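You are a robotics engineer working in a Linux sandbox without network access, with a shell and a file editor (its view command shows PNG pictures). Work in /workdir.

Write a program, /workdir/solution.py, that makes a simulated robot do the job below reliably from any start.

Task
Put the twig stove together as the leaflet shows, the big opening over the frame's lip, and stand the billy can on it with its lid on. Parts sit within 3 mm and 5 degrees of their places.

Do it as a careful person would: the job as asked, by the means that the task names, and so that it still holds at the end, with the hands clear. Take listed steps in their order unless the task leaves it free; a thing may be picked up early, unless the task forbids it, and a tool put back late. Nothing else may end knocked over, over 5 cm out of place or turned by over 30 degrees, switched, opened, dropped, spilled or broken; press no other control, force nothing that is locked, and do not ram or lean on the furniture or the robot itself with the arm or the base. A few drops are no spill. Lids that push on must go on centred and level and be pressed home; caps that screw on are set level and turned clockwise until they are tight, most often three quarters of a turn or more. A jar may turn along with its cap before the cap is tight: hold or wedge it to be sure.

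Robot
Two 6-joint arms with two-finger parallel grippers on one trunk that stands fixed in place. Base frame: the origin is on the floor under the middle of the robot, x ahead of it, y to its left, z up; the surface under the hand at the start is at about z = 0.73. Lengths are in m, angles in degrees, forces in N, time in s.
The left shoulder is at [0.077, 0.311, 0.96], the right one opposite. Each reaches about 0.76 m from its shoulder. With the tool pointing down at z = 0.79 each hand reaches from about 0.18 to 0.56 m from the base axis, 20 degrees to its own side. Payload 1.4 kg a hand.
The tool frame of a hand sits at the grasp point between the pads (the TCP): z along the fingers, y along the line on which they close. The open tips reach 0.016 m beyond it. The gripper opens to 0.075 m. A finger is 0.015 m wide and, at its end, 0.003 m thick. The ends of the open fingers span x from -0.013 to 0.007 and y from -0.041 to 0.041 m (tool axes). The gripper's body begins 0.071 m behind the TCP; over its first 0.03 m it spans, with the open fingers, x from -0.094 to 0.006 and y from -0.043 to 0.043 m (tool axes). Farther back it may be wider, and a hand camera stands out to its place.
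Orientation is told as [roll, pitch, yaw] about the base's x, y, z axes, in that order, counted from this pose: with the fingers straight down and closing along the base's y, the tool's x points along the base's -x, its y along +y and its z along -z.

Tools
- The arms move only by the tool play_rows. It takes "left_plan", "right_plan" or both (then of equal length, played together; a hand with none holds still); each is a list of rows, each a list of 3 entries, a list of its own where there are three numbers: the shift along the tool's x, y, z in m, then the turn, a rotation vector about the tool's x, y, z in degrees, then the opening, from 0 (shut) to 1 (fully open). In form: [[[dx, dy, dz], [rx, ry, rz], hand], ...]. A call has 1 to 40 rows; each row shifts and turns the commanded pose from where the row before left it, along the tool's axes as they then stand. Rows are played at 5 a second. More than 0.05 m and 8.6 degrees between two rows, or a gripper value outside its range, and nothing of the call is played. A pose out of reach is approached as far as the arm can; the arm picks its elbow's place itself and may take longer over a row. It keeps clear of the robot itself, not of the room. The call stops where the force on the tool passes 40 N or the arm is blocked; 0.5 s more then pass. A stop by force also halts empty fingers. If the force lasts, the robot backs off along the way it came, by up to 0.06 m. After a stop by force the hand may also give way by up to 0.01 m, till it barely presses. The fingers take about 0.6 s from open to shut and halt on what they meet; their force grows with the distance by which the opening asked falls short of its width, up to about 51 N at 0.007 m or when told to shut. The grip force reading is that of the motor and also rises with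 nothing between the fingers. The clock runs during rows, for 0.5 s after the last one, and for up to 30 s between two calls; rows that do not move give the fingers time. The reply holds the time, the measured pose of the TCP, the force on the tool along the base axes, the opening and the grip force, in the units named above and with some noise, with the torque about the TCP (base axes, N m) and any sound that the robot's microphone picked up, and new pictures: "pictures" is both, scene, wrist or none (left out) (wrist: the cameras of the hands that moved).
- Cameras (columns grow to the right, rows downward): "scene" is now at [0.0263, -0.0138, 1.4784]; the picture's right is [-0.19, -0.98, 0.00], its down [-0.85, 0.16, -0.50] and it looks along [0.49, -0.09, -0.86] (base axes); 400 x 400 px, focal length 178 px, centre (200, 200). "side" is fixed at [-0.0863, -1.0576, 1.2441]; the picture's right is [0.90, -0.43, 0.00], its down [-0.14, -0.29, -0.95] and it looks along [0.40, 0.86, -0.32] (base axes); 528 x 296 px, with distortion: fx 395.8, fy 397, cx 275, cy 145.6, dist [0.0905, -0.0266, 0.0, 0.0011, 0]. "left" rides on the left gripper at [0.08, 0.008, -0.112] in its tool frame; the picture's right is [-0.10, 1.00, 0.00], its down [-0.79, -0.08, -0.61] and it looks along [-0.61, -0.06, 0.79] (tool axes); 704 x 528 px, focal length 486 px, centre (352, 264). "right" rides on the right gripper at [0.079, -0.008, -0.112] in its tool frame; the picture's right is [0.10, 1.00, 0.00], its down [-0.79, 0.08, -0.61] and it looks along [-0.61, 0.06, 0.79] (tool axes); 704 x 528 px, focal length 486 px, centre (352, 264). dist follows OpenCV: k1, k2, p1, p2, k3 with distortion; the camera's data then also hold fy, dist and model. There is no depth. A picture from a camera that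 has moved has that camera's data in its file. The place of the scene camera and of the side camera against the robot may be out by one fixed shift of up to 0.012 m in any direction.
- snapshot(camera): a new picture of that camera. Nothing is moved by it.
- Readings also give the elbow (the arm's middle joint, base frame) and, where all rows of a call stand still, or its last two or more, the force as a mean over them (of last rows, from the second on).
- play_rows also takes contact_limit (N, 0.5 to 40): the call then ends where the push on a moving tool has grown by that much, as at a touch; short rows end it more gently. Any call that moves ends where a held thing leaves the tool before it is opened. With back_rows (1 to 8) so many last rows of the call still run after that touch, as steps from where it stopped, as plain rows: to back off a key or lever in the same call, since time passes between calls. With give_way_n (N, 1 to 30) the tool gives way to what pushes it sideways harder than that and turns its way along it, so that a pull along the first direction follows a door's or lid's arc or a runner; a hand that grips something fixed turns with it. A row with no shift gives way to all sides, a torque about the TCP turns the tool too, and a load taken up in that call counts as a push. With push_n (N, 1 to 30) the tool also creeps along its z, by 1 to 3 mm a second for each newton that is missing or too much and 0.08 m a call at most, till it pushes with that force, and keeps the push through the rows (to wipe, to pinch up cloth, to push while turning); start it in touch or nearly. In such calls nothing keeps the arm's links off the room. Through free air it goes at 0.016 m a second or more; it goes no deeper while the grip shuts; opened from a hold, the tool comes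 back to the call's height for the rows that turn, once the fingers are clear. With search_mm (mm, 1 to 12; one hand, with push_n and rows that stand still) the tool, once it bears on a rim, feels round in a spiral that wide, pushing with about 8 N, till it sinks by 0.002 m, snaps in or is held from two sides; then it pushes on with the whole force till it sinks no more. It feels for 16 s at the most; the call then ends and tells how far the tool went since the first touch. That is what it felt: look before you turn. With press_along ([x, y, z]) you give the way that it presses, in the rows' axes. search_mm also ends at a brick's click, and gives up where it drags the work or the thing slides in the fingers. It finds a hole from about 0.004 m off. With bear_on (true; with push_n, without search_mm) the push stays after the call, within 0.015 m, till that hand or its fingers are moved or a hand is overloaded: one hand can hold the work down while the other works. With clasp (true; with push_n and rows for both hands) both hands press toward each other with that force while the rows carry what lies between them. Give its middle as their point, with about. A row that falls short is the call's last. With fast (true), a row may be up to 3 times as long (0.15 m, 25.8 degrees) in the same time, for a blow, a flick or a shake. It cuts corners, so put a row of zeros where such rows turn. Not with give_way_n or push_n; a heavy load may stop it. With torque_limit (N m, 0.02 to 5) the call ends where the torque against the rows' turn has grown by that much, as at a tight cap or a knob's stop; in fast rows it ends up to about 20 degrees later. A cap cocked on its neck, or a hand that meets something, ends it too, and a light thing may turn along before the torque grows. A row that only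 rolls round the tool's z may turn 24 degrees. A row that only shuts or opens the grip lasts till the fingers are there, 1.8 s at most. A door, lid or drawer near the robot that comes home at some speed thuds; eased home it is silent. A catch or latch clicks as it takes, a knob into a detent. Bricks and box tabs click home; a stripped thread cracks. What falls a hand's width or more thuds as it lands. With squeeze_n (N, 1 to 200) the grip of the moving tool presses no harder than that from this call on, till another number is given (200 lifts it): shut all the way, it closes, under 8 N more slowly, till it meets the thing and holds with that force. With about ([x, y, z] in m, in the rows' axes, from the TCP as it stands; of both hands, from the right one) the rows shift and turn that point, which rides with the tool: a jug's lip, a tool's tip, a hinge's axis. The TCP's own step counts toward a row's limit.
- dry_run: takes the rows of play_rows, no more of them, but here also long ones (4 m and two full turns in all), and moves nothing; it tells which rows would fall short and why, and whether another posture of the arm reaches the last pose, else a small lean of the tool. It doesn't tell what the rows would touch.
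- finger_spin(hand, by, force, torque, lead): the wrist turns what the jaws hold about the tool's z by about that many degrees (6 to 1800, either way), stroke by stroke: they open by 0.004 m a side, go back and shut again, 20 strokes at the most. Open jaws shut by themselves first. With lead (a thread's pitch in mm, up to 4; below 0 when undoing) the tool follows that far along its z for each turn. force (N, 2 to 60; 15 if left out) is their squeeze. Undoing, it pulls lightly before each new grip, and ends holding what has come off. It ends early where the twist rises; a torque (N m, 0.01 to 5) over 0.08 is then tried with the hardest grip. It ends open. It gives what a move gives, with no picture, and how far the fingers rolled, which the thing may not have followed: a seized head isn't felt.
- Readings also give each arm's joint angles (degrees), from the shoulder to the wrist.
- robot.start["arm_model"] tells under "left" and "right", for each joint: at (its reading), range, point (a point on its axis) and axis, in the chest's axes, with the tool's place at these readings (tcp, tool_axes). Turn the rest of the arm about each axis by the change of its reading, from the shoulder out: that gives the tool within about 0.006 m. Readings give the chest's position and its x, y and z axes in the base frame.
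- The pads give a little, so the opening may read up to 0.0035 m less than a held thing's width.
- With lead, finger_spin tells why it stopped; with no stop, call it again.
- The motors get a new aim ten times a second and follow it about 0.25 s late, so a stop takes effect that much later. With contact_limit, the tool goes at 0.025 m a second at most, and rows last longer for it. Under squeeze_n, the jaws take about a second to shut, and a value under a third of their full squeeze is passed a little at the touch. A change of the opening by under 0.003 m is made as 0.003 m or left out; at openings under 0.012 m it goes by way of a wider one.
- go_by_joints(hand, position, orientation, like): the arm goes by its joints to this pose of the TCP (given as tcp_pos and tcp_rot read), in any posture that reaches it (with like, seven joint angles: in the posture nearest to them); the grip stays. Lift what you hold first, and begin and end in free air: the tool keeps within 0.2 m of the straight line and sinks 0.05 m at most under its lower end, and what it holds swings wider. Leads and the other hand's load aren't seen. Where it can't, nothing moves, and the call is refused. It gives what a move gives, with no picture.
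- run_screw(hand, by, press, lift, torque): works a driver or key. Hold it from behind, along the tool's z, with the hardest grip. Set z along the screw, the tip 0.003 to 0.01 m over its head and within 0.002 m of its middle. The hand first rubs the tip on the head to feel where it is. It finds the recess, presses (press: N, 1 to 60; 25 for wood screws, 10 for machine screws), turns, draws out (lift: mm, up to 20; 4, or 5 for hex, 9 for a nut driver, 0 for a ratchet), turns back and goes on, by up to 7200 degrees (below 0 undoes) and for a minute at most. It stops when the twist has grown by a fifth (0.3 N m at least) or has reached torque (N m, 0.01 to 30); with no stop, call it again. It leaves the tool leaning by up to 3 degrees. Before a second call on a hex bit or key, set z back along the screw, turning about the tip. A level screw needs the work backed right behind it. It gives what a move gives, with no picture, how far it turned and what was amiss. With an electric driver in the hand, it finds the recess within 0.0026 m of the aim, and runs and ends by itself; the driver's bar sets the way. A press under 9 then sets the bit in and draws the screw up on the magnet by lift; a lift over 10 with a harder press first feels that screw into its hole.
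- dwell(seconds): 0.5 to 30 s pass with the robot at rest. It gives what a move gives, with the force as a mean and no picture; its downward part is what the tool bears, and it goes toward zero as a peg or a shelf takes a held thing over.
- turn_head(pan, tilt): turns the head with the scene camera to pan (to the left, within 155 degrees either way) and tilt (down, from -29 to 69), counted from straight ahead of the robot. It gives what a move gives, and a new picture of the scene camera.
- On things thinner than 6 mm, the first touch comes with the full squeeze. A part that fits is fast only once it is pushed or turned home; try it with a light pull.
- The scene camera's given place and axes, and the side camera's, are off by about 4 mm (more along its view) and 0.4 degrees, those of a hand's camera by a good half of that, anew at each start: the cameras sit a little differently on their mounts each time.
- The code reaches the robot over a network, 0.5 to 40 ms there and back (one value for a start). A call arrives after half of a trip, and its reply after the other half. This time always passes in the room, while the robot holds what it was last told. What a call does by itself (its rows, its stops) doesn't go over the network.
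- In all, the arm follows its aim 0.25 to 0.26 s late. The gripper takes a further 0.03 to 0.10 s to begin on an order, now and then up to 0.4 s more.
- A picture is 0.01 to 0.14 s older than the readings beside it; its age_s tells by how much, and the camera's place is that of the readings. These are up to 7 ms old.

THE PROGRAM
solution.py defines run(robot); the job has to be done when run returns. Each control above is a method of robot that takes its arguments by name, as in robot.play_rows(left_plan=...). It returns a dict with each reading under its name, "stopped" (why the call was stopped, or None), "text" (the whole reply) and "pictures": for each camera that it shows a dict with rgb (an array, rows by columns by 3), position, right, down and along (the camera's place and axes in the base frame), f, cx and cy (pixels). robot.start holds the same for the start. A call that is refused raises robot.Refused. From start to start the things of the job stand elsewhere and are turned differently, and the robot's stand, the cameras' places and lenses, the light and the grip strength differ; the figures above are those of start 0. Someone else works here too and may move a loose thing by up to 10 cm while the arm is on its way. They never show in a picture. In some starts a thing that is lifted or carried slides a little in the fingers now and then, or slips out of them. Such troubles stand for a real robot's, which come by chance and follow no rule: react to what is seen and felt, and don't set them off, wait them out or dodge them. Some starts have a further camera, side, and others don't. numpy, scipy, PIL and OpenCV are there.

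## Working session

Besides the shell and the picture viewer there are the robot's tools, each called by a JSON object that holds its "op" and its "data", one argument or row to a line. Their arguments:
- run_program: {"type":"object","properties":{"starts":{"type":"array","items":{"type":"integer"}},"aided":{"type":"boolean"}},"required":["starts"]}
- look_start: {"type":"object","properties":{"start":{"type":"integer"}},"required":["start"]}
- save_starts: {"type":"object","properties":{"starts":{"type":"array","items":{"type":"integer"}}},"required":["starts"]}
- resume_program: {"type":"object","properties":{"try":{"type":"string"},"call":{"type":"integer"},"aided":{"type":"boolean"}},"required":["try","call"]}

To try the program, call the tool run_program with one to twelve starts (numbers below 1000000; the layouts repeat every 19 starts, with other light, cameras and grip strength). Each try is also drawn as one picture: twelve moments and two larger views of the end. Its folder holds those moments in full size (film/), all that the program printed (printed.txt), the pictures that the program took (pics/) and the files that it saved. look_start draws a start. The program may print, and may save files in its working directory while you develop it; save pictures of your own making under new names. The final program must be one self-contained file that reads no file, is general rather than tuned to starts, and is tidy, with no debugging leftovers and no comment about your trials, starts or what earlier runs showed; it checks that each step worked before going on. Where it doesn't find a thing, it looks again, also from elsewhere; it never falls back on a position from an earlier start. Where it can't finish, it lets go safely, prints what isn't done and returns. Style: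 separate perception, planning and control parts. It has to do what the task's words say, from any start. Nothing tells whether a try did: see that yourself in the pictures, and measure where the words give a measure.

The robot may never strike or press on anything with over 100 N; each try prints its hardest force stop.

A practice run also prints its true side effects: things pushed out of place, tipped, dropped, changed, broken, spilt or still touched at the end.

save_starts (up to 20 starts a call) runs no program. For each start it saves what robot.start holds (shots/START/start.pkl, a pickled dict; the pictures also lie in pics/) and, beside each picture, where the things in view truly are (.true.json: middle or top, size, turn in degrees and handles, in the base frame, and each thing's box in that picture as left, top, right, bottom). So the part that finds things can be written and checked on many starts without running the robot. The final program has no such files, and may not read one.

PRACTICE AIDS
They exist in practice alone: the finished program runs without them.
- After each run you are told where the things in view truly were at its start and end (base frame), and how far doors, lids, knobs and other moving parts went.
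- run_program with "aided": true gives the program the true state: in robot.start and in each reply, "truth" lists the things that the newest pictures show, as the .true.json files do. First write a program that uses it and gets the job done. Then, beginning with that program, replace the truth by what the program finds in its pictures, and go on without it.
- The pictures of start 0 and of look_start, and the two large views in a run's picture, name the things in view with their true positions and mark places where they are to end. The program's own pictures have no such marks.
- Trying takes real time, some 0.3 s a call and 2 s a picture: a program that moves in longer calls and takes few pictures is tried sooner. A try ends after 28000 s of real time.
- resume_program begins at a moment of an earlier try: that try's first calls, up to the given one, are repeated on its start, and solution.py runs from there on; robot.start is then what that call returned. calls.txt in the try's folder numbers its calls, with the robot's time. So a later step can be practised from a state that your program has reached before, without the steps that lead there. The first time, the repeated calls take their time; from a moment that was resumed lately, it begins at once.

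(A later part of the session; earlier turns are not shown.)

```bash
cd /workdir; cat src/06_*.py src/08_*.py
```

```text
# ======================================================================================================
# Perception: one Kalman filter over the places of the things and the errors of the arms
# ======================================================================================================

SEEN_PLAINLY, SEEN_WELL, SEEN = 0.75, 0.62, 0.48     # share of a model's edge points that meet an edge
FEWEST_POINTS, CLEAR_EVIDENCE = 35, 30
SURPRISE = 22
FIT_FLOOR, GROUP_FLOOR = spread(0.15, 0.1), spread(1.0, 0.7)
RANGE_ERROR = 0.0025                                 # of a fit, along the line of sight
SEARCH_FLOOR, ANY_ROUND_TURN = spread(0.8, 0.6), spread(0, (0, 0, 3))
PINCHED_FLAT, PINCHED_ROUND = spread((1.5, 0.4, 1.5), (0.6, 1.5, 0.6)), spread((2.5, 1, 2.5), 3.5)
UNKNOWN_PLACE = spread((16, 16, 0.5), (0.15, 0.15, 8))


def on_bench_spread(millimetres, degrees):
    return spread((millimetres, millimetres, 0.01), (0.01, 0.01, degrees))


def nearest_turn(part, place):
    """Of the poses in which a part looks as it does at place, the nearest to its own."""
    period = 360 / part.shape.symmetry if part.shape.symmetry else 1e-6
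    return place @ turn('z', period * round(yaw_of(inverse(place) @ part.pose) / period))


def seat_error(part, base, seat):
    return motion_between(nearest_turn(part, base.pose @ seat), part.pose)


class Body:
    """Something rigid whose pose is estimated against its parent (None: the base frame)."""

    def __init__(self, parent, local, covariance):
        self.parent, self.local, self.prior = parent, local, covariance

    @property
    def pose(self):
        return self.local if self.parent is None else self.parent.pose @ self.local

    def slopes(self):
        return adjoint(self.pose)

    def correct(self, change):
        self.local = self.local @ twist(change)


class Thing(Body):
    """A part of the kit or a holder. It is lost until a hand camera has found it."""

    def __init__(self, name, shape, blob, holder=None, slot=None):
        super().__init__(holder, np.eye(4) if slot is None else slot, spread((1.5, 0.6, 0.5), (1.5, 0.4, 0.5)))
        self.name, self.shape, self.blob, self.lost = name, shape, blob, holder is None
        self.holder, self.home = holder, slot            # where it is kept: on a holder, or (None) on the bench

    @property
    def root(self):
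        return self.parent.root if isinstance(self.parent, Thing) else self

    @property
    def on_bench(self):
        return self.parent is None

    @property
    def fallen(self):
        return self.on_bench and self.shape.sheet

    @property
    def in_hand(self):
        return not self.on_bench and self.root is self

    def about_pads(self, covariance):
        """A held thing's covariance from one that is given about the pads, in the tool's axes."""
        carry = adjoint(inverse(self.local) @ shift(z=PAD_MIDDLE))
        return carry @ covariance @ carry.T

    @property
    def slip(self):
        """How far the thing may have shifted when it is not where it is expected."""
        if self.in_hand:
            return self.about_pads(spread((5, 1, 5), (5, 8, 5) if self.shape.rounds else (2, 8, 2)))
        return on_bench_spread(7, 5) if self.on_bench and not self.fallen else spread(2.5, 2.5)


class Arm:
    """An arm's readings and how they err: each joint has an offset, sags under weight and has play."""
    OFFSET, SAG, PLAY = slice(0, 6), slice(6, 12), slice(12, 18)
    PLAY_SPREAD = np.array([0.11, 0.14, 0.08, 0.15, 0.1, 0.06]) * DEG
    JOLT = np.diag(np.r_[np.zeros(12), 3 * PLAY_SPREAD] ** 2)
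    parent = None

    def __init__(self, side, tool, picture):
        self.side, self.read, self.opening, self.lens = side, backward(side, tool)[0], 1.0, picture
        self.errors = np.r_[np.zeros(6), np.array([0, 0.7, 1.5, 4.5, 4.5, 0]) * DEG, np.zeros(6)]
        self.prior = np.diag(np.r_[np.array([1, 1.3, 1.3, 2.2, 1.6, 2.2, 0, 0.7, 2, 1.5, 2, 0]) * DEG,
                                   self.PLAY_SPREAD] ** 2)
        self.mount = inverse(tool) @ camera_pose(picture)
        self.tool = Body(self, np.eye(4), spread(2, 0.05))
        self.camera = Body(self.tool, self.mount, spread((1.7, 1.7, 2.5), 0.2))
        self.correct(0)

    def error_at(self, joints):
        errors = self.errors
        return errors[self.OFFSET] + errors[self.SAG] * gravity_levers(self.side, joints) + errors[self.PLAY]

    def solve(self, tools):
        """True joint angles for true poses of the tool, and their slack."""
        return backward(self.side, tools @ inverse(self.tool.local), self.errors[self.OFFSET])

    def slopes(self):
        columns = jacobian(self.side, self.joints)
        return np.hstack([columns, columns * gravity_levers(self.side, self.joints), columns])

    def correct(self, change):
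        self.errors = self.errors + change
        self.joints = self.read + self.error_at(self.read + self.errors[self.OFFSET])
        self.pose = forward(self.side, self.joints).tool


class World:
    """The estimates of all bodies with their joint covariance."""

    def __init__(self, arms, things):
        self.arms, self.things = arms, things
        bodies = [body for arm in arms for body in (arm, arm.tool, arm.camera)] + things
        ends = np.cumsum([len(body.prior) for body in bodies])
        self.index = {body: slice(end - len(body.prior), end) for body, end in zip(bodies, ends)}
        self.covariance = np.zeros((ends[-1], ends[-1]))
        for body in bodies:
            self.loosen(body, body.prior)

    def other(self, arm):
        return self.arms[arm is self.arms[0]]

    def family(self, thing):
        """A thing and all that it carries."""
        return [thing] + [member for child in self.things if child.parent is thing for member in self.family(child)]

    def held(self, arm):
        return next((thing for thing in self.things if thing.parent is arm.tool), None)

    def members(self, things):
        return [(thing.shape, inverse(things[0].pose) @ thing.pose) for thing in things]

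    def scene(self):
        """The poses of the things that are neither lost nor in a hand."""
        return {thing: thing.pose for thing in self.things if thing.root.on_bench and not thing.root.lost}

    def load(self, arm):
        """Balls, in the tool's axes, that stand for what an arm holds."""
        held = self.held(arm)
        points = [apply(held.local @ at, shape.skeleton) for shape, at in self.members(self.family(held))] if held else []
        return np.pad(np.vstack(points + [np.zeros((0, 3))]), ((0, 0), (0, 1)), constant_values=2 * MM)

    def _slopes(self, body, against):
        """How a body's small motion against another, in its own axes, depends on the state."""
        result = np.zeros((6, len(self.covariance)))
        for link, sign in ((body, 1), (against, -1)):
            while link is not None:
                result[:, self.index[link]] += sign * link.slopes()
                link = link.parent
        return adjoint(inverse(body.pose)) @ result

    def doubt(self, body, against):
        slopes = self._slopes(body, against)
        return slopes @ self.covariance @ slopes.T

    def loosen(self, body, covariance):
        self.covariance[self.index[body], self.index[body]] += covariance

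    def put(self, thing, parent, local, covariance):
        """Starts a thing's estimate afresh."""
        thing.parent, thing.local = parent, local
        self.covariance[self.index[thing]] = self.covariance[:, self.index[thing]] = 0
        self.loosen(thing, covariance)

    def lose(self, thing, near):
        """Takes in that a thing has to be looked for on the bench, near a pose."""
        self.put(thing, None, upright(near), UNKNOWN_PLACE)
        thing.lost = True

    def attach(self, thing, parent, covariance):
        """From now on a thing goes with this parent; covariance tells how far it may shift as that begins."""
        change = np.eye(len(self.covariance))
        change[self.index[thing]] = self._slopes(thing, parent)
        thing.local, thing.parent = thing.pose if parent is None else inverse(parent.pose) @ thing.pose, parent
        self.covariance = change @ self.covariance @ change.T
        self.loosen(thing, covariance)

    def take_reading(self, arm, tool):
        """Follows an arm to a new reading; the farther a joint has turned, the less is known of its play."""
        read = backward(arm.side, tool)[0]
        travel, arm.read = abs(read - arm.read), read
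        kept = np.r_[np.ones(12), np.exp(-travel / (20 * DEG))]
        self.covariance[self.index[arm]] *= kept[:, None]
        self.covariance[:, self.index[arm]] *= kept
        self.loosen(arm, np.diag(np.r_[np.zeros(12), arm.PLAY_SPREAD ** 2 * (1 - np.exp(-travel / (2 * DEG)))]))
        arm.correct(arm.errors * (kept - 1))

    def pinch(self, arm, part, grip):
        """From now on a part goes with a hand, whose pads have centred it and turned it flat to them."""
        in_plane = motion_between(grip, inverse(part.pose) @ arm.tool.pose) * (1, 0, 1, 0, 1, 0)
        part.parent, part.local = arm.tool, inverse(grip @ twist(in_plane))
        self.put(part, arm.tool, part.local, part.about_pads(PINCHED_ROUND if part.shape.rounds else PINCHED_FLAT))

    def _weighing(self, slopes, information, floor):
        return np.linalg.inv(np.eye(6) + information @ (slopes @ self.covariance @ slopes.T + floor))

    def _update(self, slopes, information, evidence, floor):
        gain = self.covariance @ slopes.T
        weighed = gain @ self._weighing(slopes, information, floor)
        self.covariance = self.covariance - weighed @ information @ gain.T
        self.covariance = (self.covariance + self.covariance.T) / 2
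        for body, index in self.index.items():
            body.correct(weighed[index] @ evidence)

    def absorb(self, arm, thing, fit, floor):
        """Takes in a fit. If it is a surprise, the thing may have slipped or an arm's joints may have given."""
        evidence = fit.information @ motion_between(inverse(arm.camera.pose) @ thing.pose, fit.pose) + fit.pull
        off = np.linalg.solve(fit.information + np.linalg.inv(spread(30, 20)), evidence)
        ray = RANGE_ERROR * np.r_[inverse(fit.pose)[:3, 3], 0, 0, 0]
        slopes, floor = self._slopes(thing, arm.camera), floor + np.outer(ray, ray)
        if off @ self._weighing(slopes, fit.information, floor) @ fit.information @ off > SURPRISE:
            self.loosen(thing, thing.slip)
            for suspect in self.arms:
                self.loosen(suspect, Arm.JOLT * (abs(slopes[:, self.index[suspect]]).max() > MM))
        self._update(slopes, fit.information, evidence, floor)

    def bed(self, part, base, seat, play):
        """Takes in that a part lies in its seat within play, if that agrees with what was seen; tells if so."""
        off = motion_between(part.pose, nearest_turn(part, base.pose @ seat))
        slopes, information = self._slopes(part, base), np.linalg.inv(play)
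        agrees = off @ self._weighing(slopes, information, 0) @ information @ off < SURPRISE
        if agrees:
            self._update(slopes, information, information @ off, 0)
        return agrees

    def screen(self, arm, camera, apart):
        """A test of which points (axes of that camera pose) the other arm or things not in apart hide."""
        other = self.other(arm)
        centres, radii = arm_balls(other.side, other.joints, other.opening)
        centres = apply(inverse(camera), centres)
        solids = [(thing.shape, inverse(thing.pose) @ camera) for thing in self.things
                  if thing not in apart and not thing.root.lost]

        def blocked(points):
            along = np.clip(points @ centres.T / (points ** 2).sum(1, keepdims=True), 0, 1)
            hidden = (np.linalg.norm(along[..., None] * points[:, None] - centres, axis=2) < radii + MM).any(1)
            for shape, place in solids:
                hidden |= shape.hides(place[:3, 3], apply(place, points))
            return hidden

        return blocked

    def shown(self, arm, camera, group, members=None):
        """The edges of a group, or of members in its stead, that a hand camera would see from a pose."""
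        return visible_edges(arm.lens, free_view(arm.lens, arm.mount, arm.opening), inverse(camera) @ group[0].pose,
                             members or self.members(group), self.screen(arm, camera, group))


class Sighting:
    """One picture of a hand camera, compared with the world and taken into it."""

    def __init__(self, world, arm, picture):
        self.world, self.arm = world, arm
        world.take_reading(arm, camera_pose(picture) @ inverse(arm.mount))
        self.photo = Photo(picture, free_view(picture, arm.mount, arm.opening))

    def _in_camera(self, thing):
        return inverse(self.arm.camera.pose) @ thing.pose

    def follow(self, group):
        """The evidence that a rigid group is near its expected place: above 0 for it, below 0 against it."""
        thing, world, photo = group[0], self.world, self.photo
        members, expected = world.members(group), self._in_camera(thing)
        count = len(world.shown(self.arm, self.arm.camera.pose, group).points)
        if count < FEWEST_POINTS:
            return 0.0
        blocked = world.screen(self.arm, self.arm.camera.pose, group)
        near = 3 * world.doubt(thing, self.arm.camera) + SEARCH_FLOOR + ANY_ROUND_TURN * bool(thing.shape.rounds)
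        fit, edge_on = photo.match(members, [expected], near, blocked), thing.shape.edge_on(inverse(expected)[:3, 3])
        if fit.share < SEEN_WELL and not edge_on:
            wide = photo.match(members, [expected], near + thing.slip, blocked)
            if wide.share > SEEN_WELL and wide.count > 2 * FEWEST_POINTS and wide.merit > 1.3 * fit.merit + 5:
                fit = wide
        if fit.share < SEEN:
            return (fit.share - SEEN_WELL) * count * (count > 2 * FEWEST_POINTS and not (edge_on and thing.in_hand))
        if not edge_on and fit.count >= FEWEST_POINTS:
            world.absorb(self.arm, thing, fit, FIT_FLOOR if len(group) == 1 else GROUP_FLOOR)
        return 1.0 if edge_on else (fit.share - CHANCE_HITS) * fit.count

    def check(self, focus):
        """Follows all groups in view, then the things in focus one by one. Tells the evidence for each."""
        evidence = {}
        for root in dict.fromkeys(thing.root for thing in focus + self.world.things if not thing.root.lost):
            group = self.world.family(root)
            evidence[root] = self.follow(group)
            if len(group) > 1 and evidence[root]:
                for thing in group:
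                    if (thing in focus or evidence[root] < 0) and (thing is root or evidence[root] > 0):
                        evidence[thing] = max(self.follow([thing]), evidence.get(thing, -np.inf))
        return evidence

    def search(self, thing):
        """Looks for a lost thing on the bench near its guessed place, at any turn; tells how well it shows."""
        world, shape, group = self.world, thing.shape, self.world.family(thing)
        members, blocked = world.members(group), world.screen(self.arm, self.arm.camera.pose, group)
        count = 24 // shape.symmetry if shape.symmetry else 1
        guesses = [self._in_camera(thing) @ turn('z', 15 * k) for k in range(count)]
        fit = self.photo.match(members, guesses, world.doubt(thing, self.arm.camera) + SEARCH_FLOOR, blocked)
        for _ in range(2 * bool(fit.count and shape.look_alikes)):
            others = [self.photo.match(members, [fit.pose @ other], spread((5, 5, 2), (1.5, 1.5, 3)), blocked)
                      for other in shape.look_alikes]
            best = max([fit] + others, key=lambda fit: fit.merit)
            if best is fit:
                break
            fit = best
        if fit.share < (SEEN + SEEN_WELL) / 2 or fit.count < 2 * FEWEST_POINTS:
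            return 0.0
        world.put(thing, None, upright(self.arm.camera.pose @ fit.pose), UNKNOWN_PLACE)
        world.absorb(self.arm, thing, fit, GROUP_FLOOR)
        return fit.share

    def mark_turn(self, thing):
        """By how many degrees a thing's lip or handle shows turned from where it is expected, or None."""
        mark, place = thing.shape.mark, self._in_camera(thing)
        blocked = self.world.screen(self.arm, self.arm.camera.pose, self.world.family(thing))

        def hidden(points):
            return blocked(points) | mark.rest.hides(inverse(place)[:3, 3], apply(inverse(place), points))

        guesses = [place @ turn('z', 360 * k / mark.turns) for k in range(mark.turns)]
        play = spread(0.8, (0.4, 0.4, 0.3 * mark.turns))
        fit = self.photo.match([(mark.shape, np.eye(4))], guesses, play, hidden)
        return yaw_of(inverse(place) @ fit.pose) if fit.share > SEEN and fit.merit > 6 else None


# ======================================================================================================
# Control
# ======================================================================================================

BRISK, STEADY, GENTLE = 36 * MM, 22 * MM, 7 * MM         # way per row
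FRICTION = np.array([0.12, 0.68, 0.45, 0.42, 0.18, 0.12]) * DEG      # by which a turning joint trails its command
TRIM_GAINS = np.array([0.8, 0.8, 0.45, 0.45, 0.8, 0.8])              # lower for the joints that stick and slip
SLIGHT_TURN, SCATTER, MOST_BIAS = 0.15 * DEG, 1.5 * DEG, 4 * DEG
ROWS_PER_CALL = 40
MISS_WEIGHTS = np.array([1, 1, 0.4, 0.03, 0.03, 0.05])
HEADROOM = 20 * MM


def reading(reply, side):
    rotation = Rotation.from_euler('xyz', reply[side + '_tcp_rot'], degrees=True).as_matrix()
    return pose(rotation, reply[side + '_tcp_pos']) @ TOOL_DOWN


def miss(actual, wanted):
    """How far something is off its pose, with most weight on where it is sideways."""
    turned = motion_between(wanted, actual)[3:]
    return np.linalg.norm(np.r_[actual[:3, 3] - wanted[:3, 3], wanted[:3, :3] @ turned] * MISS_WEIGHTS)


def directions(start, path):
    """The way, from -1 to 1, in which each joint is turning at each posture of a path."""
    ways, behind = [], start
    for posture in path:
        behind = np.clip(behind, posture - SLIGHT_TURN, posture + SLIGHT_TURN)
        ways.append((posture - behind) / SLIGHT_TURN)
    return np.array(ways)


class Drive:
    """Moves one arm. Its soft joints come to rest short of their command, so it aims that much beyond."""

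    def __init__(self, robot, world, arm):
        self.robot, self.world, self.arm = robot, world, arm
        self.command = forward(arm.side, arm.read).tool
        self.aim, self.bias = arm.joints, np.zeros(6)    # the last posture asked for, and each joint's steady lag
        self.width = FULL_OPENING

    @property
    def dropped(self):
        """The part that the hand should hold, if its fingers have shut on nothing."""
        return self.world.held(self.arm) if self.width < THINNEST else None

    def _play(self, rows):
        side = self.arm.side
        for first in range(0, len(rows), ROWS_PER_CALL):
            plan = [[row[:3].tolist(), (row[3:] / DEG).tolist(), float(self.arm.opening)]
                    for row in rows[first:first + ROWS_PER_CALL]]
            try:
                reply = self.robot.play_rows(**{side + '_plan': plan})
            except self.robot.Refused as refusal:
                self.command = forward(side, self.arm.read).tool
                raise Failure(f'a move of the {side} arm was refused ({refusal})') from refusal
            for arm in self.world.arms:
                self.world.take_reading(arm, reading(reply, arm.side))
            self.width = reply[side + '_grip_width']
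            if reply['stopped']:
                self.command = reading(reply, side)
                raise Failure(f'the {side} arm was stopped ({reply["stopped"]})')
            if self.dropped:
                raise Failure(f'the {self.dropped.name} has slipped out')

    def _trim(self, wanted):
        """Learns from how far the joints are off a posture. Too large a bias is moved into the command."""
        side, short = self.arm.side, wanted - self.arm.joints
        self.bias = self.bias + short - (1 - TRIM_GAINS) * np.clip(short, -SCATTER, SCATTER)
        if abs(self.bias).max() > MOST_BIAS:
            self.command, self.bias = forward(side, backward(side, self.command)[0] - self.bias).tool, np.zeros(6)

    def follow(self, path, pace, touching=False):
        """Goes through these postures (true joint angles) and comes to rest."""
        arm, rows, path = self.arm, [], np.array(path)
        commands = path - arm.error_at(path) + self.bias + FRICTION * directions(arm.joints, path)
        for target in forward(arm.side, np.clip(commands, JOINT_LOW, JOINT_HIGH)).tool:
            motion = motion_between(self.command, target)
            count = int(max(np.linalg.norm(motion[:3]) / (1.3 * pace), np.linalg.norm(motion[3:]) / (8 * DEG))) + 1
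            for place in line(self.command, target, count):
                rows.append(motion_between(self.command, place))
                self.command = place
        self.aim = path[-1]
        self._play(rows + [np.zeros(6)])
        if not touching:
            self._trim(self.aim)

    def travel(self, corners):
        """Goes along a route, with a short rest at each corner so as not to cut it."""
        path, last, pace = [], self.arm.joints, STEADY if self.world.held(self.arm) else BRISK
        for corner in corners:
            path += [*joint_line(self.arm.side, last, corner, pace), corner]
            last = corner
        self.follow(path, pace)

    def _postures(self, places, body):
        joints, slack = self.arm.solve(places @ inverse(body.pose) @ self.arm.tool.pose)
        if slack[-1] < -3:
            raise Failure(f'the {self.arm.side} arm does not reach that far')
        return joints

    def glide(self, goal, body, touching=False):
        """Takes the tool, or a body that goes with it, straight to goal."""
        places = line(body.pose, goal, int(gap(body.pose, goal) / GENTLE) + 1)
        self.follow(self._postures(places, body), GENTLE, touching)

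    def rise(self, height):
        self.glide(raised(self.arm.tool.pose, height), self.arm.tool)

    def relax(self):
        """Stops pushing, if something holds the arm off its aim."""
        if gap(forward(self.arm.side, self.aim).tool, self.arm.pose) > 4 * MM:
            self.follow([self.arm.joints], GENTLE, touching=True)

    def retreat(self, height):
        """Takes the tool up by height: straight, or as much back along its fingers as the reach demands."""
        tool = self.arm.tool.pose
        back = tool @ shift(z=height / min(tool[2, 2], -0.5))
        goals = line(raised(tool, height), back, 3)
        goals = np.vstack([[raised(tool, height)], goals])
        self.glide(goals[np.argmax(np.minimum(self.arm.solve(goals)[1], 1))], self.arm.tool)

    def settle(self, goal, body, tolerance, tries=6):
        """Brings a body that goes with the tool to goal, going by the readings; tells how far off it stays."""
        stuck = 0
        for _ in range(tries):
            before = miss(body.pose, goal)
            if before < tolerance or stuck == 2:
                break
            self.glide(goal, body)
            stuck = stuck + 1 if miss(body.pose, goal) > max(0.9 * before, 5 * MM) else 0
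        return miss(body.pose, goal)

    def sink(self, seat, body, low, stride, push):
        """Lowers a body over a seat till it is low, or lags by push behind its aim; tells its height.

        It may touch things on the way, so it is trimmed only sideways.
        """
        aim = height = body.pose[2, 3] - seat[2, 3]
        for _ in range(20):
            if height < low or height - aim > push:
                break
            aim -= min(stride, height - low + 1.3 * MM)
            self.glide(raised(seat, aim), body, touching=True)
            height = body.pose[2, 3] - seat[2, 3]
            self._trim(self._postures(raised(seat, height)[None], body)[0])
        return height

    def drag(self, goal, body):
        """Slides a body over the bench to goal, aiming beyond it by as much as it stays behind."""
        aim = goal
        for _ in range(3):
            self.glide(aim, body, touching=True)
            behind = motion_between(body.pose, goal) * (1, 1, 0, 0, 0, 1)
            if not 2.5 * MM < gap(twist(behind), np.eye(4)) < 30 * MM:
                break
            aim = aim @ twist(0.8 * behind)

    def set_fingers(self, opening):
        self.arm.opening = opening
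        self._play([np.zeros(6)] * 4)

    def arrive(self, goal):
        """Takes the tool straight to goal; tells whether it got there without meeting anything."""
        tool = self.arm.tool
        self.glide(goal, tool, touching=True)
        return gap(tool.pose, goal) < 9 * MM and self.settle(goal, tool, 1.5 * MM) < 4 * MM

    def shut(self, widths):
        """Shuts the fingers; tells whether they halt between these two widths."""
        self.set_fingers(0.0)
        return widths[0] < self.width < widths[1]

    def back_out(self, opening):
        """Eases off, opens the fingers and draws them back along their length."""
        self.relax()
        self.set_fingers(opening)
        self.glide(backed_off(self.arm.tool.pose, 35 * MM), self.arm.tool)

    def picture(self):
        return self.robot.snapshot(camera=self.arm.side)['pictures'][self.arm.side]


class Pilot:
    """Takes the arms about the bench, clear of the things and of each other."""

    def __init__(self, robot, world, random):
        self.world, self.random, self.patch = world, random, None
        self.drives = {arm: Drive(robot, world, arm) for arm in world.arms}

    def space(self, arm, opening=None, other_postures=()):
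        return live_space(self.world, self.patch, arm, opening, other_postures)

    def withdraw(self, arm):
        """Lifts a hand till neither it nor its load is in or against anything, straight up if it reaches."""
        space, tool = self.space(arm), arm.tool.pose
        space.other_arm = None
        if space.clearance(arm.joints[None])[0] >= 4 * MM:
            return
        up, back, inward = np.array([0, 0, 1]), -tool[:3, 2], SHOULDER[arm.side] - tool[:3, 3]
        inward /= np.linalg.norm(inward)
        for way in (up, (up + back) / 2, back, (2 * up + inward) / 3, (up + inward) / 2, (up + 3 * inward) / 4):
            goals = np.array([shift(*way * length) @ tool for length in np.arange(5, 140, 5) * MM])
            joints, slack = arm.solve(goals)
            way_out = (space.clearance(joints) > 8 * MM) & (slack > -3)
            if way_out.any():
                return self.drives[arm].glide(goals[way_out.argmax()], arm.tool)
        raise Failure(f'the {arm.side} hand cannot get clear')

    def make_way(self, arm, postures):
        """Parks the other arm if it is near any of these postures of an arm."""
        space = self.space(arm)
        space.solids = []
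        beside_other = space.clearance(postures)
        space.other_arm = None
        if (beside_other < np.minimum(space.clearance(postures), 40 * MM)).any():
            self.park(self.world.other(arm))

    def try_route(self, arm, goal, opening):
        """Takes an arm to a posture if there is a clear route past the other one; tells if so."""
        self.withdraw(arm)
        route = plan_route(self.space(arm, max(arm.opening, opening)), goal, self.random)
        if route is not None:
            arm.opening = opening
            self.drives[arm].travel(route)
        return route is not None

    def park(self, arm):
        if abs(arm.joints - PARKED[arm.side]).max() > 6 * DEG and not self.try_route(arm, PARKED[arm.side], arm.opening):
            raise Failure(f'there is no clear way back for the {arm.side} arm')

    def travel(self, arm, goal, opening):
        """Takes an arm to a posture by a clear route; the other one makes way if it has to."""
        self.make_way(arm, goal[None])
        if not self.try_route(arm, goal, opening):
            self.park(self.world.other(arm))
            if not self.try_route(arm, goal, opening):
                raise Failure(f'there is no clear way for the {arm.side} arm')

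    def hover(self, arm, tool, height, opening):
        """Takes the tool to a height over a pose, or a little more, and tells the postures of the way down."""
        heights = (height + HEADROOM, height + HEADROOM / 2, height, height / 2, 0)
        joints, slack = arm.solve(np.array([raised(tool, height) for height in heights]))
        self.make_way(arm, joints)
        self.travel(arm, joints[0 if slack[0] > 3 else 1 if slack[1] > 3 else 2], opening)
        return joints[2:]
```

```bash
cd /workdir/dev; python3 show.py 035_start132 115 117 119 157 159 160; cat ../src/03_shapes.py | sed -n 1,203p
```

```text
115 right ['frame*:0.58/0.58n1856 d1.3,0.1', 'frame:0.75n352 d0.2,0.1', 'bar:0.39/0.35n124 (-28.1)', 'holder:0.82n97 d0.8,0.0', 'rest:0.89n97 d0.5,0.0']
117 right ['frame*:0.65n1518 d0.6,0.1', 'frame:0.63n273 d4.1,1.2', 'bar:0.31/0.31n112 (-36.6)', 'holder:0.91n84 d9.1,0.8', 'rest:0.97n69 d1.0,0.2']
119 right ['frame*:0.80n1362 d3.6,0.4', 'frame:0.81n340 d0.5,0.2', 'bar:0.78n112 d1.8,8.1', 'holder:0.87n143 d2.1,0.5', 'rest:0.96n36 d2.5,0.2']
157 right ['frame*:0.68n1341 d1.2,0.2', 'frame:0.84n360 d0.5,0.1', 'bar:0.48/0.40n99 (-14.3)', 'holder:0.81n65 d0.7,0.0', 'rest:0.93n165 d0.3,0.1']
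159 right ['frame*:0.56/0.56n1848 d0.4,0.0', 'frame:0.77n357 d0.3,0.0', 'bar:0.41/0.41n125 (-25.6)', 'holder:0.96n141 d1.1,0.1', 'rest:0.79n160 d0.4,0.1']
160 right ['frame*:0.76n1508 d1.8,0.2', 'frame:0.80n295 d1.0,0.1', 'bar:0.63n105 d2.4,41.6', 'holder:0.97n102 d1.8,0.1', 'rest:0.90n99 d1.5,0.1']

# ======================================================================================================
# The kit: shapes (in mm here, in m once built) and the places that the leaflet shows
# ======================================================================================================

Mark = namedtuple('Mark', 'shape turns rest')


class Shape:
    """A thing's edges for the cameras, and its bulk for sight lines and clearance."""

    def __init__(self, symmetry=1, sheet=False):
        self.symmetry, self.sheet, self.mark = symmetry, sheet, None
        self.look_alikes = []                            # other poses in which it shows much the same edges
        self.points, self.directions = np.zeros((0, 3)), np.zeros((0, 3))
        self.boxes, self.rounds = np.zeros((0, 3, 2)), []

    def edges(self, corners, closed=False):
        corners = np.array(list(corners) + list(corners[:1]) * closed, float) * MM
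        for a, b in zip(corners, corners[1:]):
            length = np.linalg.norm(b - a)
            count = max(1, round(length / (3 * MM)))
            self.points = np.vstack([self.points, a + (b - a) * (np.arange(count)[:, None] + 0.5) / count])
            self.directions = np.vstack([self.directions, np.tile((b - a) / length, (count, 1))])

    def circle(self, centre, radius, axes=(0, 1)):
        angles = np.linspace(0, 2 * np.pi, max(12, round(2 * radius)), endpoint=False)[:, None]
        u, v = np.eye(3)[list(axes)]
        outward, along = np.cos(angles) * u + np.sin(angles) * v, np.cos(angles) * v - np.sin(angles) * u
        self.points = np.vstack([self.points, (centre + radius * outward) * MM])
        self.directions = np.vstack([self.directions, along])

    def bulk(self, x, y, z):
        self.boxes = np.vstack([self.boxes, np.sort([[x, y, z]]) * MM])

    def box(self, x, y, z):
        self.bulk(x, y, z)
        plan = [(x[0], y[0]), (x[1], y[0]), (x[1], y[1]), (x[0], y[1])]
        for height in z:
            self.edges([(*corner, height) for corner in plan], closed=True)
        for corner in plan:
            self.edges([(*corner, height) for height in z])

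    def cylinder(self, radius, z, hollow=False):
        self.rounds.append((radius * MM, z[0] * MM, z[1] * MM, hollow))
        for height in z:
            self.circle((0, 0, height), radius)

    def marked_box(self, x, y, z, turns):
        """Adds the one box that tells which of so many turns an otherwise regular thing has."""
        self.mark = Mark(Shape(), turns, copy.copy(self))
        self.mark.shape.box(x, y, z)
        self.box(x, y, z)

    def outline(self, eye):
        """Edge points and their directions, with the flanks of round parts as seen from eye."""
        points, directions = [self.points], [self.directions]
        for radius, low, high, _ in self.rounds:
            heights = np.arange(low + 3 * MM, high - 2 * MM, 2 * MM)[:, None]
            half = np.arccos(radius / max(np.hypot(*eye[:2]), radius))
            for angle in np.arctan2(eye[1], eye[0]) + np.array([-half, half]):
                points.append(radius * np.array([np.cos(angle), np.sin(angle), 0]) + heights * (0, 0, 1))
                directions.append(0 * heights + (0, 0, 1))
        return np.vstack(points), np.vstack(directions)

    @property
    def middle(self):
        """The pose of a sheet's middle."""
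        return shift(*self.boxes[0].mean(1))

    @property
    def half(self):
        """Half a sheet's width, thickness and height."""
        return np.diff(self.boxes[0]).ravel() / 2

    def edge_on(self, eye):
        """Whether eye sees too little of a sheet's face to tell its pose."""
        return self.sheet and abs(eye[1]) < 0.2 * np.linalg.norm(eye - self.points.mean(0))

    def hides(self, eye, points):
        """Which points the shape hides from eye."""
        rays = eye - points
        rays[abs(rays) < 1e-9] = 1e-9
        inside = 0.1 * MM
        low = (self.boxes[:, :, 0] + inside - points[:, None]) / rays[:, None]
        high = (self.boxes[:, :, 1] - inside - points[:, None]) / rays[:, None]
        enter, leave = np.minimum(low, high).max(2), np.maximum(low, high).min(2)
        hidden = ((enter < leave) & (leave > 0) & (enter < 1)).any(1)
        for radius, bottom, top, hollow in self.rounds:
            square = (rays[:, :2] ** 2).sum(1)
            middle = -(rays[:, :2] * points[:, :2]).sum(1) / square
            reach = middle ** 2 - ((points[:, :2] ** 2).sum(1) - (radius - inside) ** 2) / square
            walls = middle + np.sqrt(np.maximum(reach, 0)) * [[-1], [1]]
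            ends = np.sort(([[bottom + inside], [top - inside]] - points[:, 2]) / rays[:, 2], 0)
            if hollow:
                met = ((walls > np.maximum(ends[0], 0)) & (walls < np.minimum(ends[1], 1))).any(0)
            else:
                met = np.maximum(np.maximum(walls[0], ends[0]), 0) < np.minimum(np.minimum(walls[1], ends[1]), 1)
            hidden |= met & (reach > 0)
        return hidden

    def distance(self, points):
        """Distance of points from the bulk, below 0 inside it."""
        beyond = [np.maximum(box[:, 0] - points, points - box[:, 1]) for box in self.boxes]
        for radius, bottom, top, hollow in self.rounds:
            outside = np.hypot(points[..., 0], points[..., 1]) - radius
            beyond.append(np.stack([np.maximum(outside, -outside - 3 * MM) if hollow else outside,
                                    np.maximum(bottom - points[..., 2], points[..., 2] - top)], -1))
        return np.min([np.linalg.norm(np.maximum(b, 0), axis=-1) + np.minimum(b.max(-1), 0) for b in beyond], 0)

    def skeleton(self):
        """Edge points that lie about 16 mm apart."""
        cells = np.round(self.points / (16 * MM))
        outer_first = np.argsort(-np.linalg.norm(self.points - self.points.mean(0), axis=1))
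        return self.points[outer_first[np.unique(cells[outer_first], axis=0, return_index=True)[1]]]


def frame_shape():
    shape = Shape()
    shape.box((-62, 62), (-62, 62), (8, 12))
    for a, b in itertools.product((-1, 1), repeat=2):
        shape.bulk((45 * a, 59 * a), (45 * b, 59 * b), (12, 99))
        for x, y in ((59, 59), (59, 45), (45, 59), (45, 45), (45, 50.6), (45, 53.4), (50.6, 45), (53.4, 45)):
            shape.edges([(a * x, b * y, 14), (a * x, b * y, 96)])
        for z in (12, 100):
            shape.edges([(45 * a, 59 * b, z), (59 * a, 59 * b, z), (59 * a, 45 * b, z)])
    shape.marked_box((-39, 39), (-98, -95), (8, 19.5), turns=4)
    shape.bulk((-39, 39), (-98, -62), (8, 10))
    for x, z in itertools.product((-39, 39), (8, 10)):
        shape.edges([(x, -95, z), (x, -62, z)])
    return shape


def grate_shape():
    shape = Shape(symmetry=2)
    for y in range(-39, 40, 13):
        shape.box((-49, 49), (y - 4, y + 4), (15, 17.5))
    for x in (-41.5, 41.5):
        shape.box((x - 1.5, x + 1.5), (-49, 49), (0, 15))
    shape.box((-3.1, 3.1), (-13, 13), (17.5, 37.6))
    return shape


def plate_shape(feed):
    shape = Shape(symmetry=2, sheet=True)
    notch = ((-4, 100), (-1.7, 97.5), (-1.7, 92), (1.7, 92), (1.7, 97.5), (4, 100))
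    top = [] if feed else [(middle + x, z) for middle in (-24, 24) for x, z in notch]
    for y in (-1, 1):
        shape.edges([(x, y, z) for x, z in [(-49.5, 0), (-49.5, 100), *top, (49.5, 100), (49.5, 0)]], closed=True)
        for x, z in itertools.product(range(-32, 33, 16), (11,) if feed else (11, 78)):
            shape.circle((x, y, z), 3.7, axes=(0, 2))
        for a, b in [((-25, 30), (25, 30)), ((-25, 74), (25, 74)), ((-30, 35), (-30, 69)), ((30, 35), (30, 69))] * feed:
            shape.edges([(a[0], y, a[1]), (b[0], y, b[1])])
    shape.bulk((-49.5, 49.5), (-1, 1), (0, 100))
    return shape


def bar_shape():
    shape = Shape(symmetry=2, sheet=True)
    half = [(55, 0), (58, -6), (64, -6), (64, 24)]
    for y in (-1, 1):
        shape.edges([(x, y, z) for x, z in half + [(-x, z) for x, z in half[::-1]]], closed=True)
    shape.bulk((-64, 64), (-1, 1), (0, 24))
    return shape


def can_shape():
    shape = Shape()
    shape.cylinder(44, (2, 68), hollow=True)
    for z in (3, 68):
        shape.circle((0, 0, z), 41.1)
    shape.marked_box((44, 84.8), (-6.5, 6.5), (46.5, 55.8), turns=24)
    return shape


def lid_shape():
    shape = Shape(symmetry=0)
    for radius, heights in ((40.2, (0.4, 7)), (44.75, (7.1, 9.8)), (6.8, (10, 18)), (9.7, (18, 29.6))):
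        shape.cylinder(radius, heights)
    return shape


def block_shape(width, depth, height, symmetry):
    shape = Shape(symmetry)
    shape.box((-width / 2, width / 2), (-depth / 2, depth / 2), (0, height))
    return shape


FRAME, GRATE, BAR, CAN, LID = frame_shape(), grate_shape(), bar_shape(), can_shape(), lid_shape()
FEED_PLATE, VENT_PLATE = plate_shape(feed=True), plate_shape(feed=False)
RACK, REST = block_shape(124.8, 189.4, 22, symmetry=1), block_shape(80, 70, 15.6, symmetry=2)

RACK_SLOTS = [shift(0, y * MM, 6 * MM) @ turn('x', 2.4) for y in (-75, -25, 25, 75)]
RACK.look_alikes = [shift(0, y * MM) @ turn('z', angle) for y in (0, -50, 50) for angle in (0, 180)][1:]
REST_SLOTS = [shift(0, y * MM, 7.6 * MM) for y in (-21, 21)]

GRATE_SEAT = shift(z=12 * MM)
FEED_SEAT, *VENT_SEATS = (turn('z', angle) @ shift(0, -52 * MM, 12 * MM) for angle in (0, 90, 180, 270))
BAR_SEATS = [shift(0, y * MM, 104 * MM) for y in (-24, 24)]
CAN_SEAT = shift(z=128 * MM)
LID_SEAT = shift(z=61 * MM)
```

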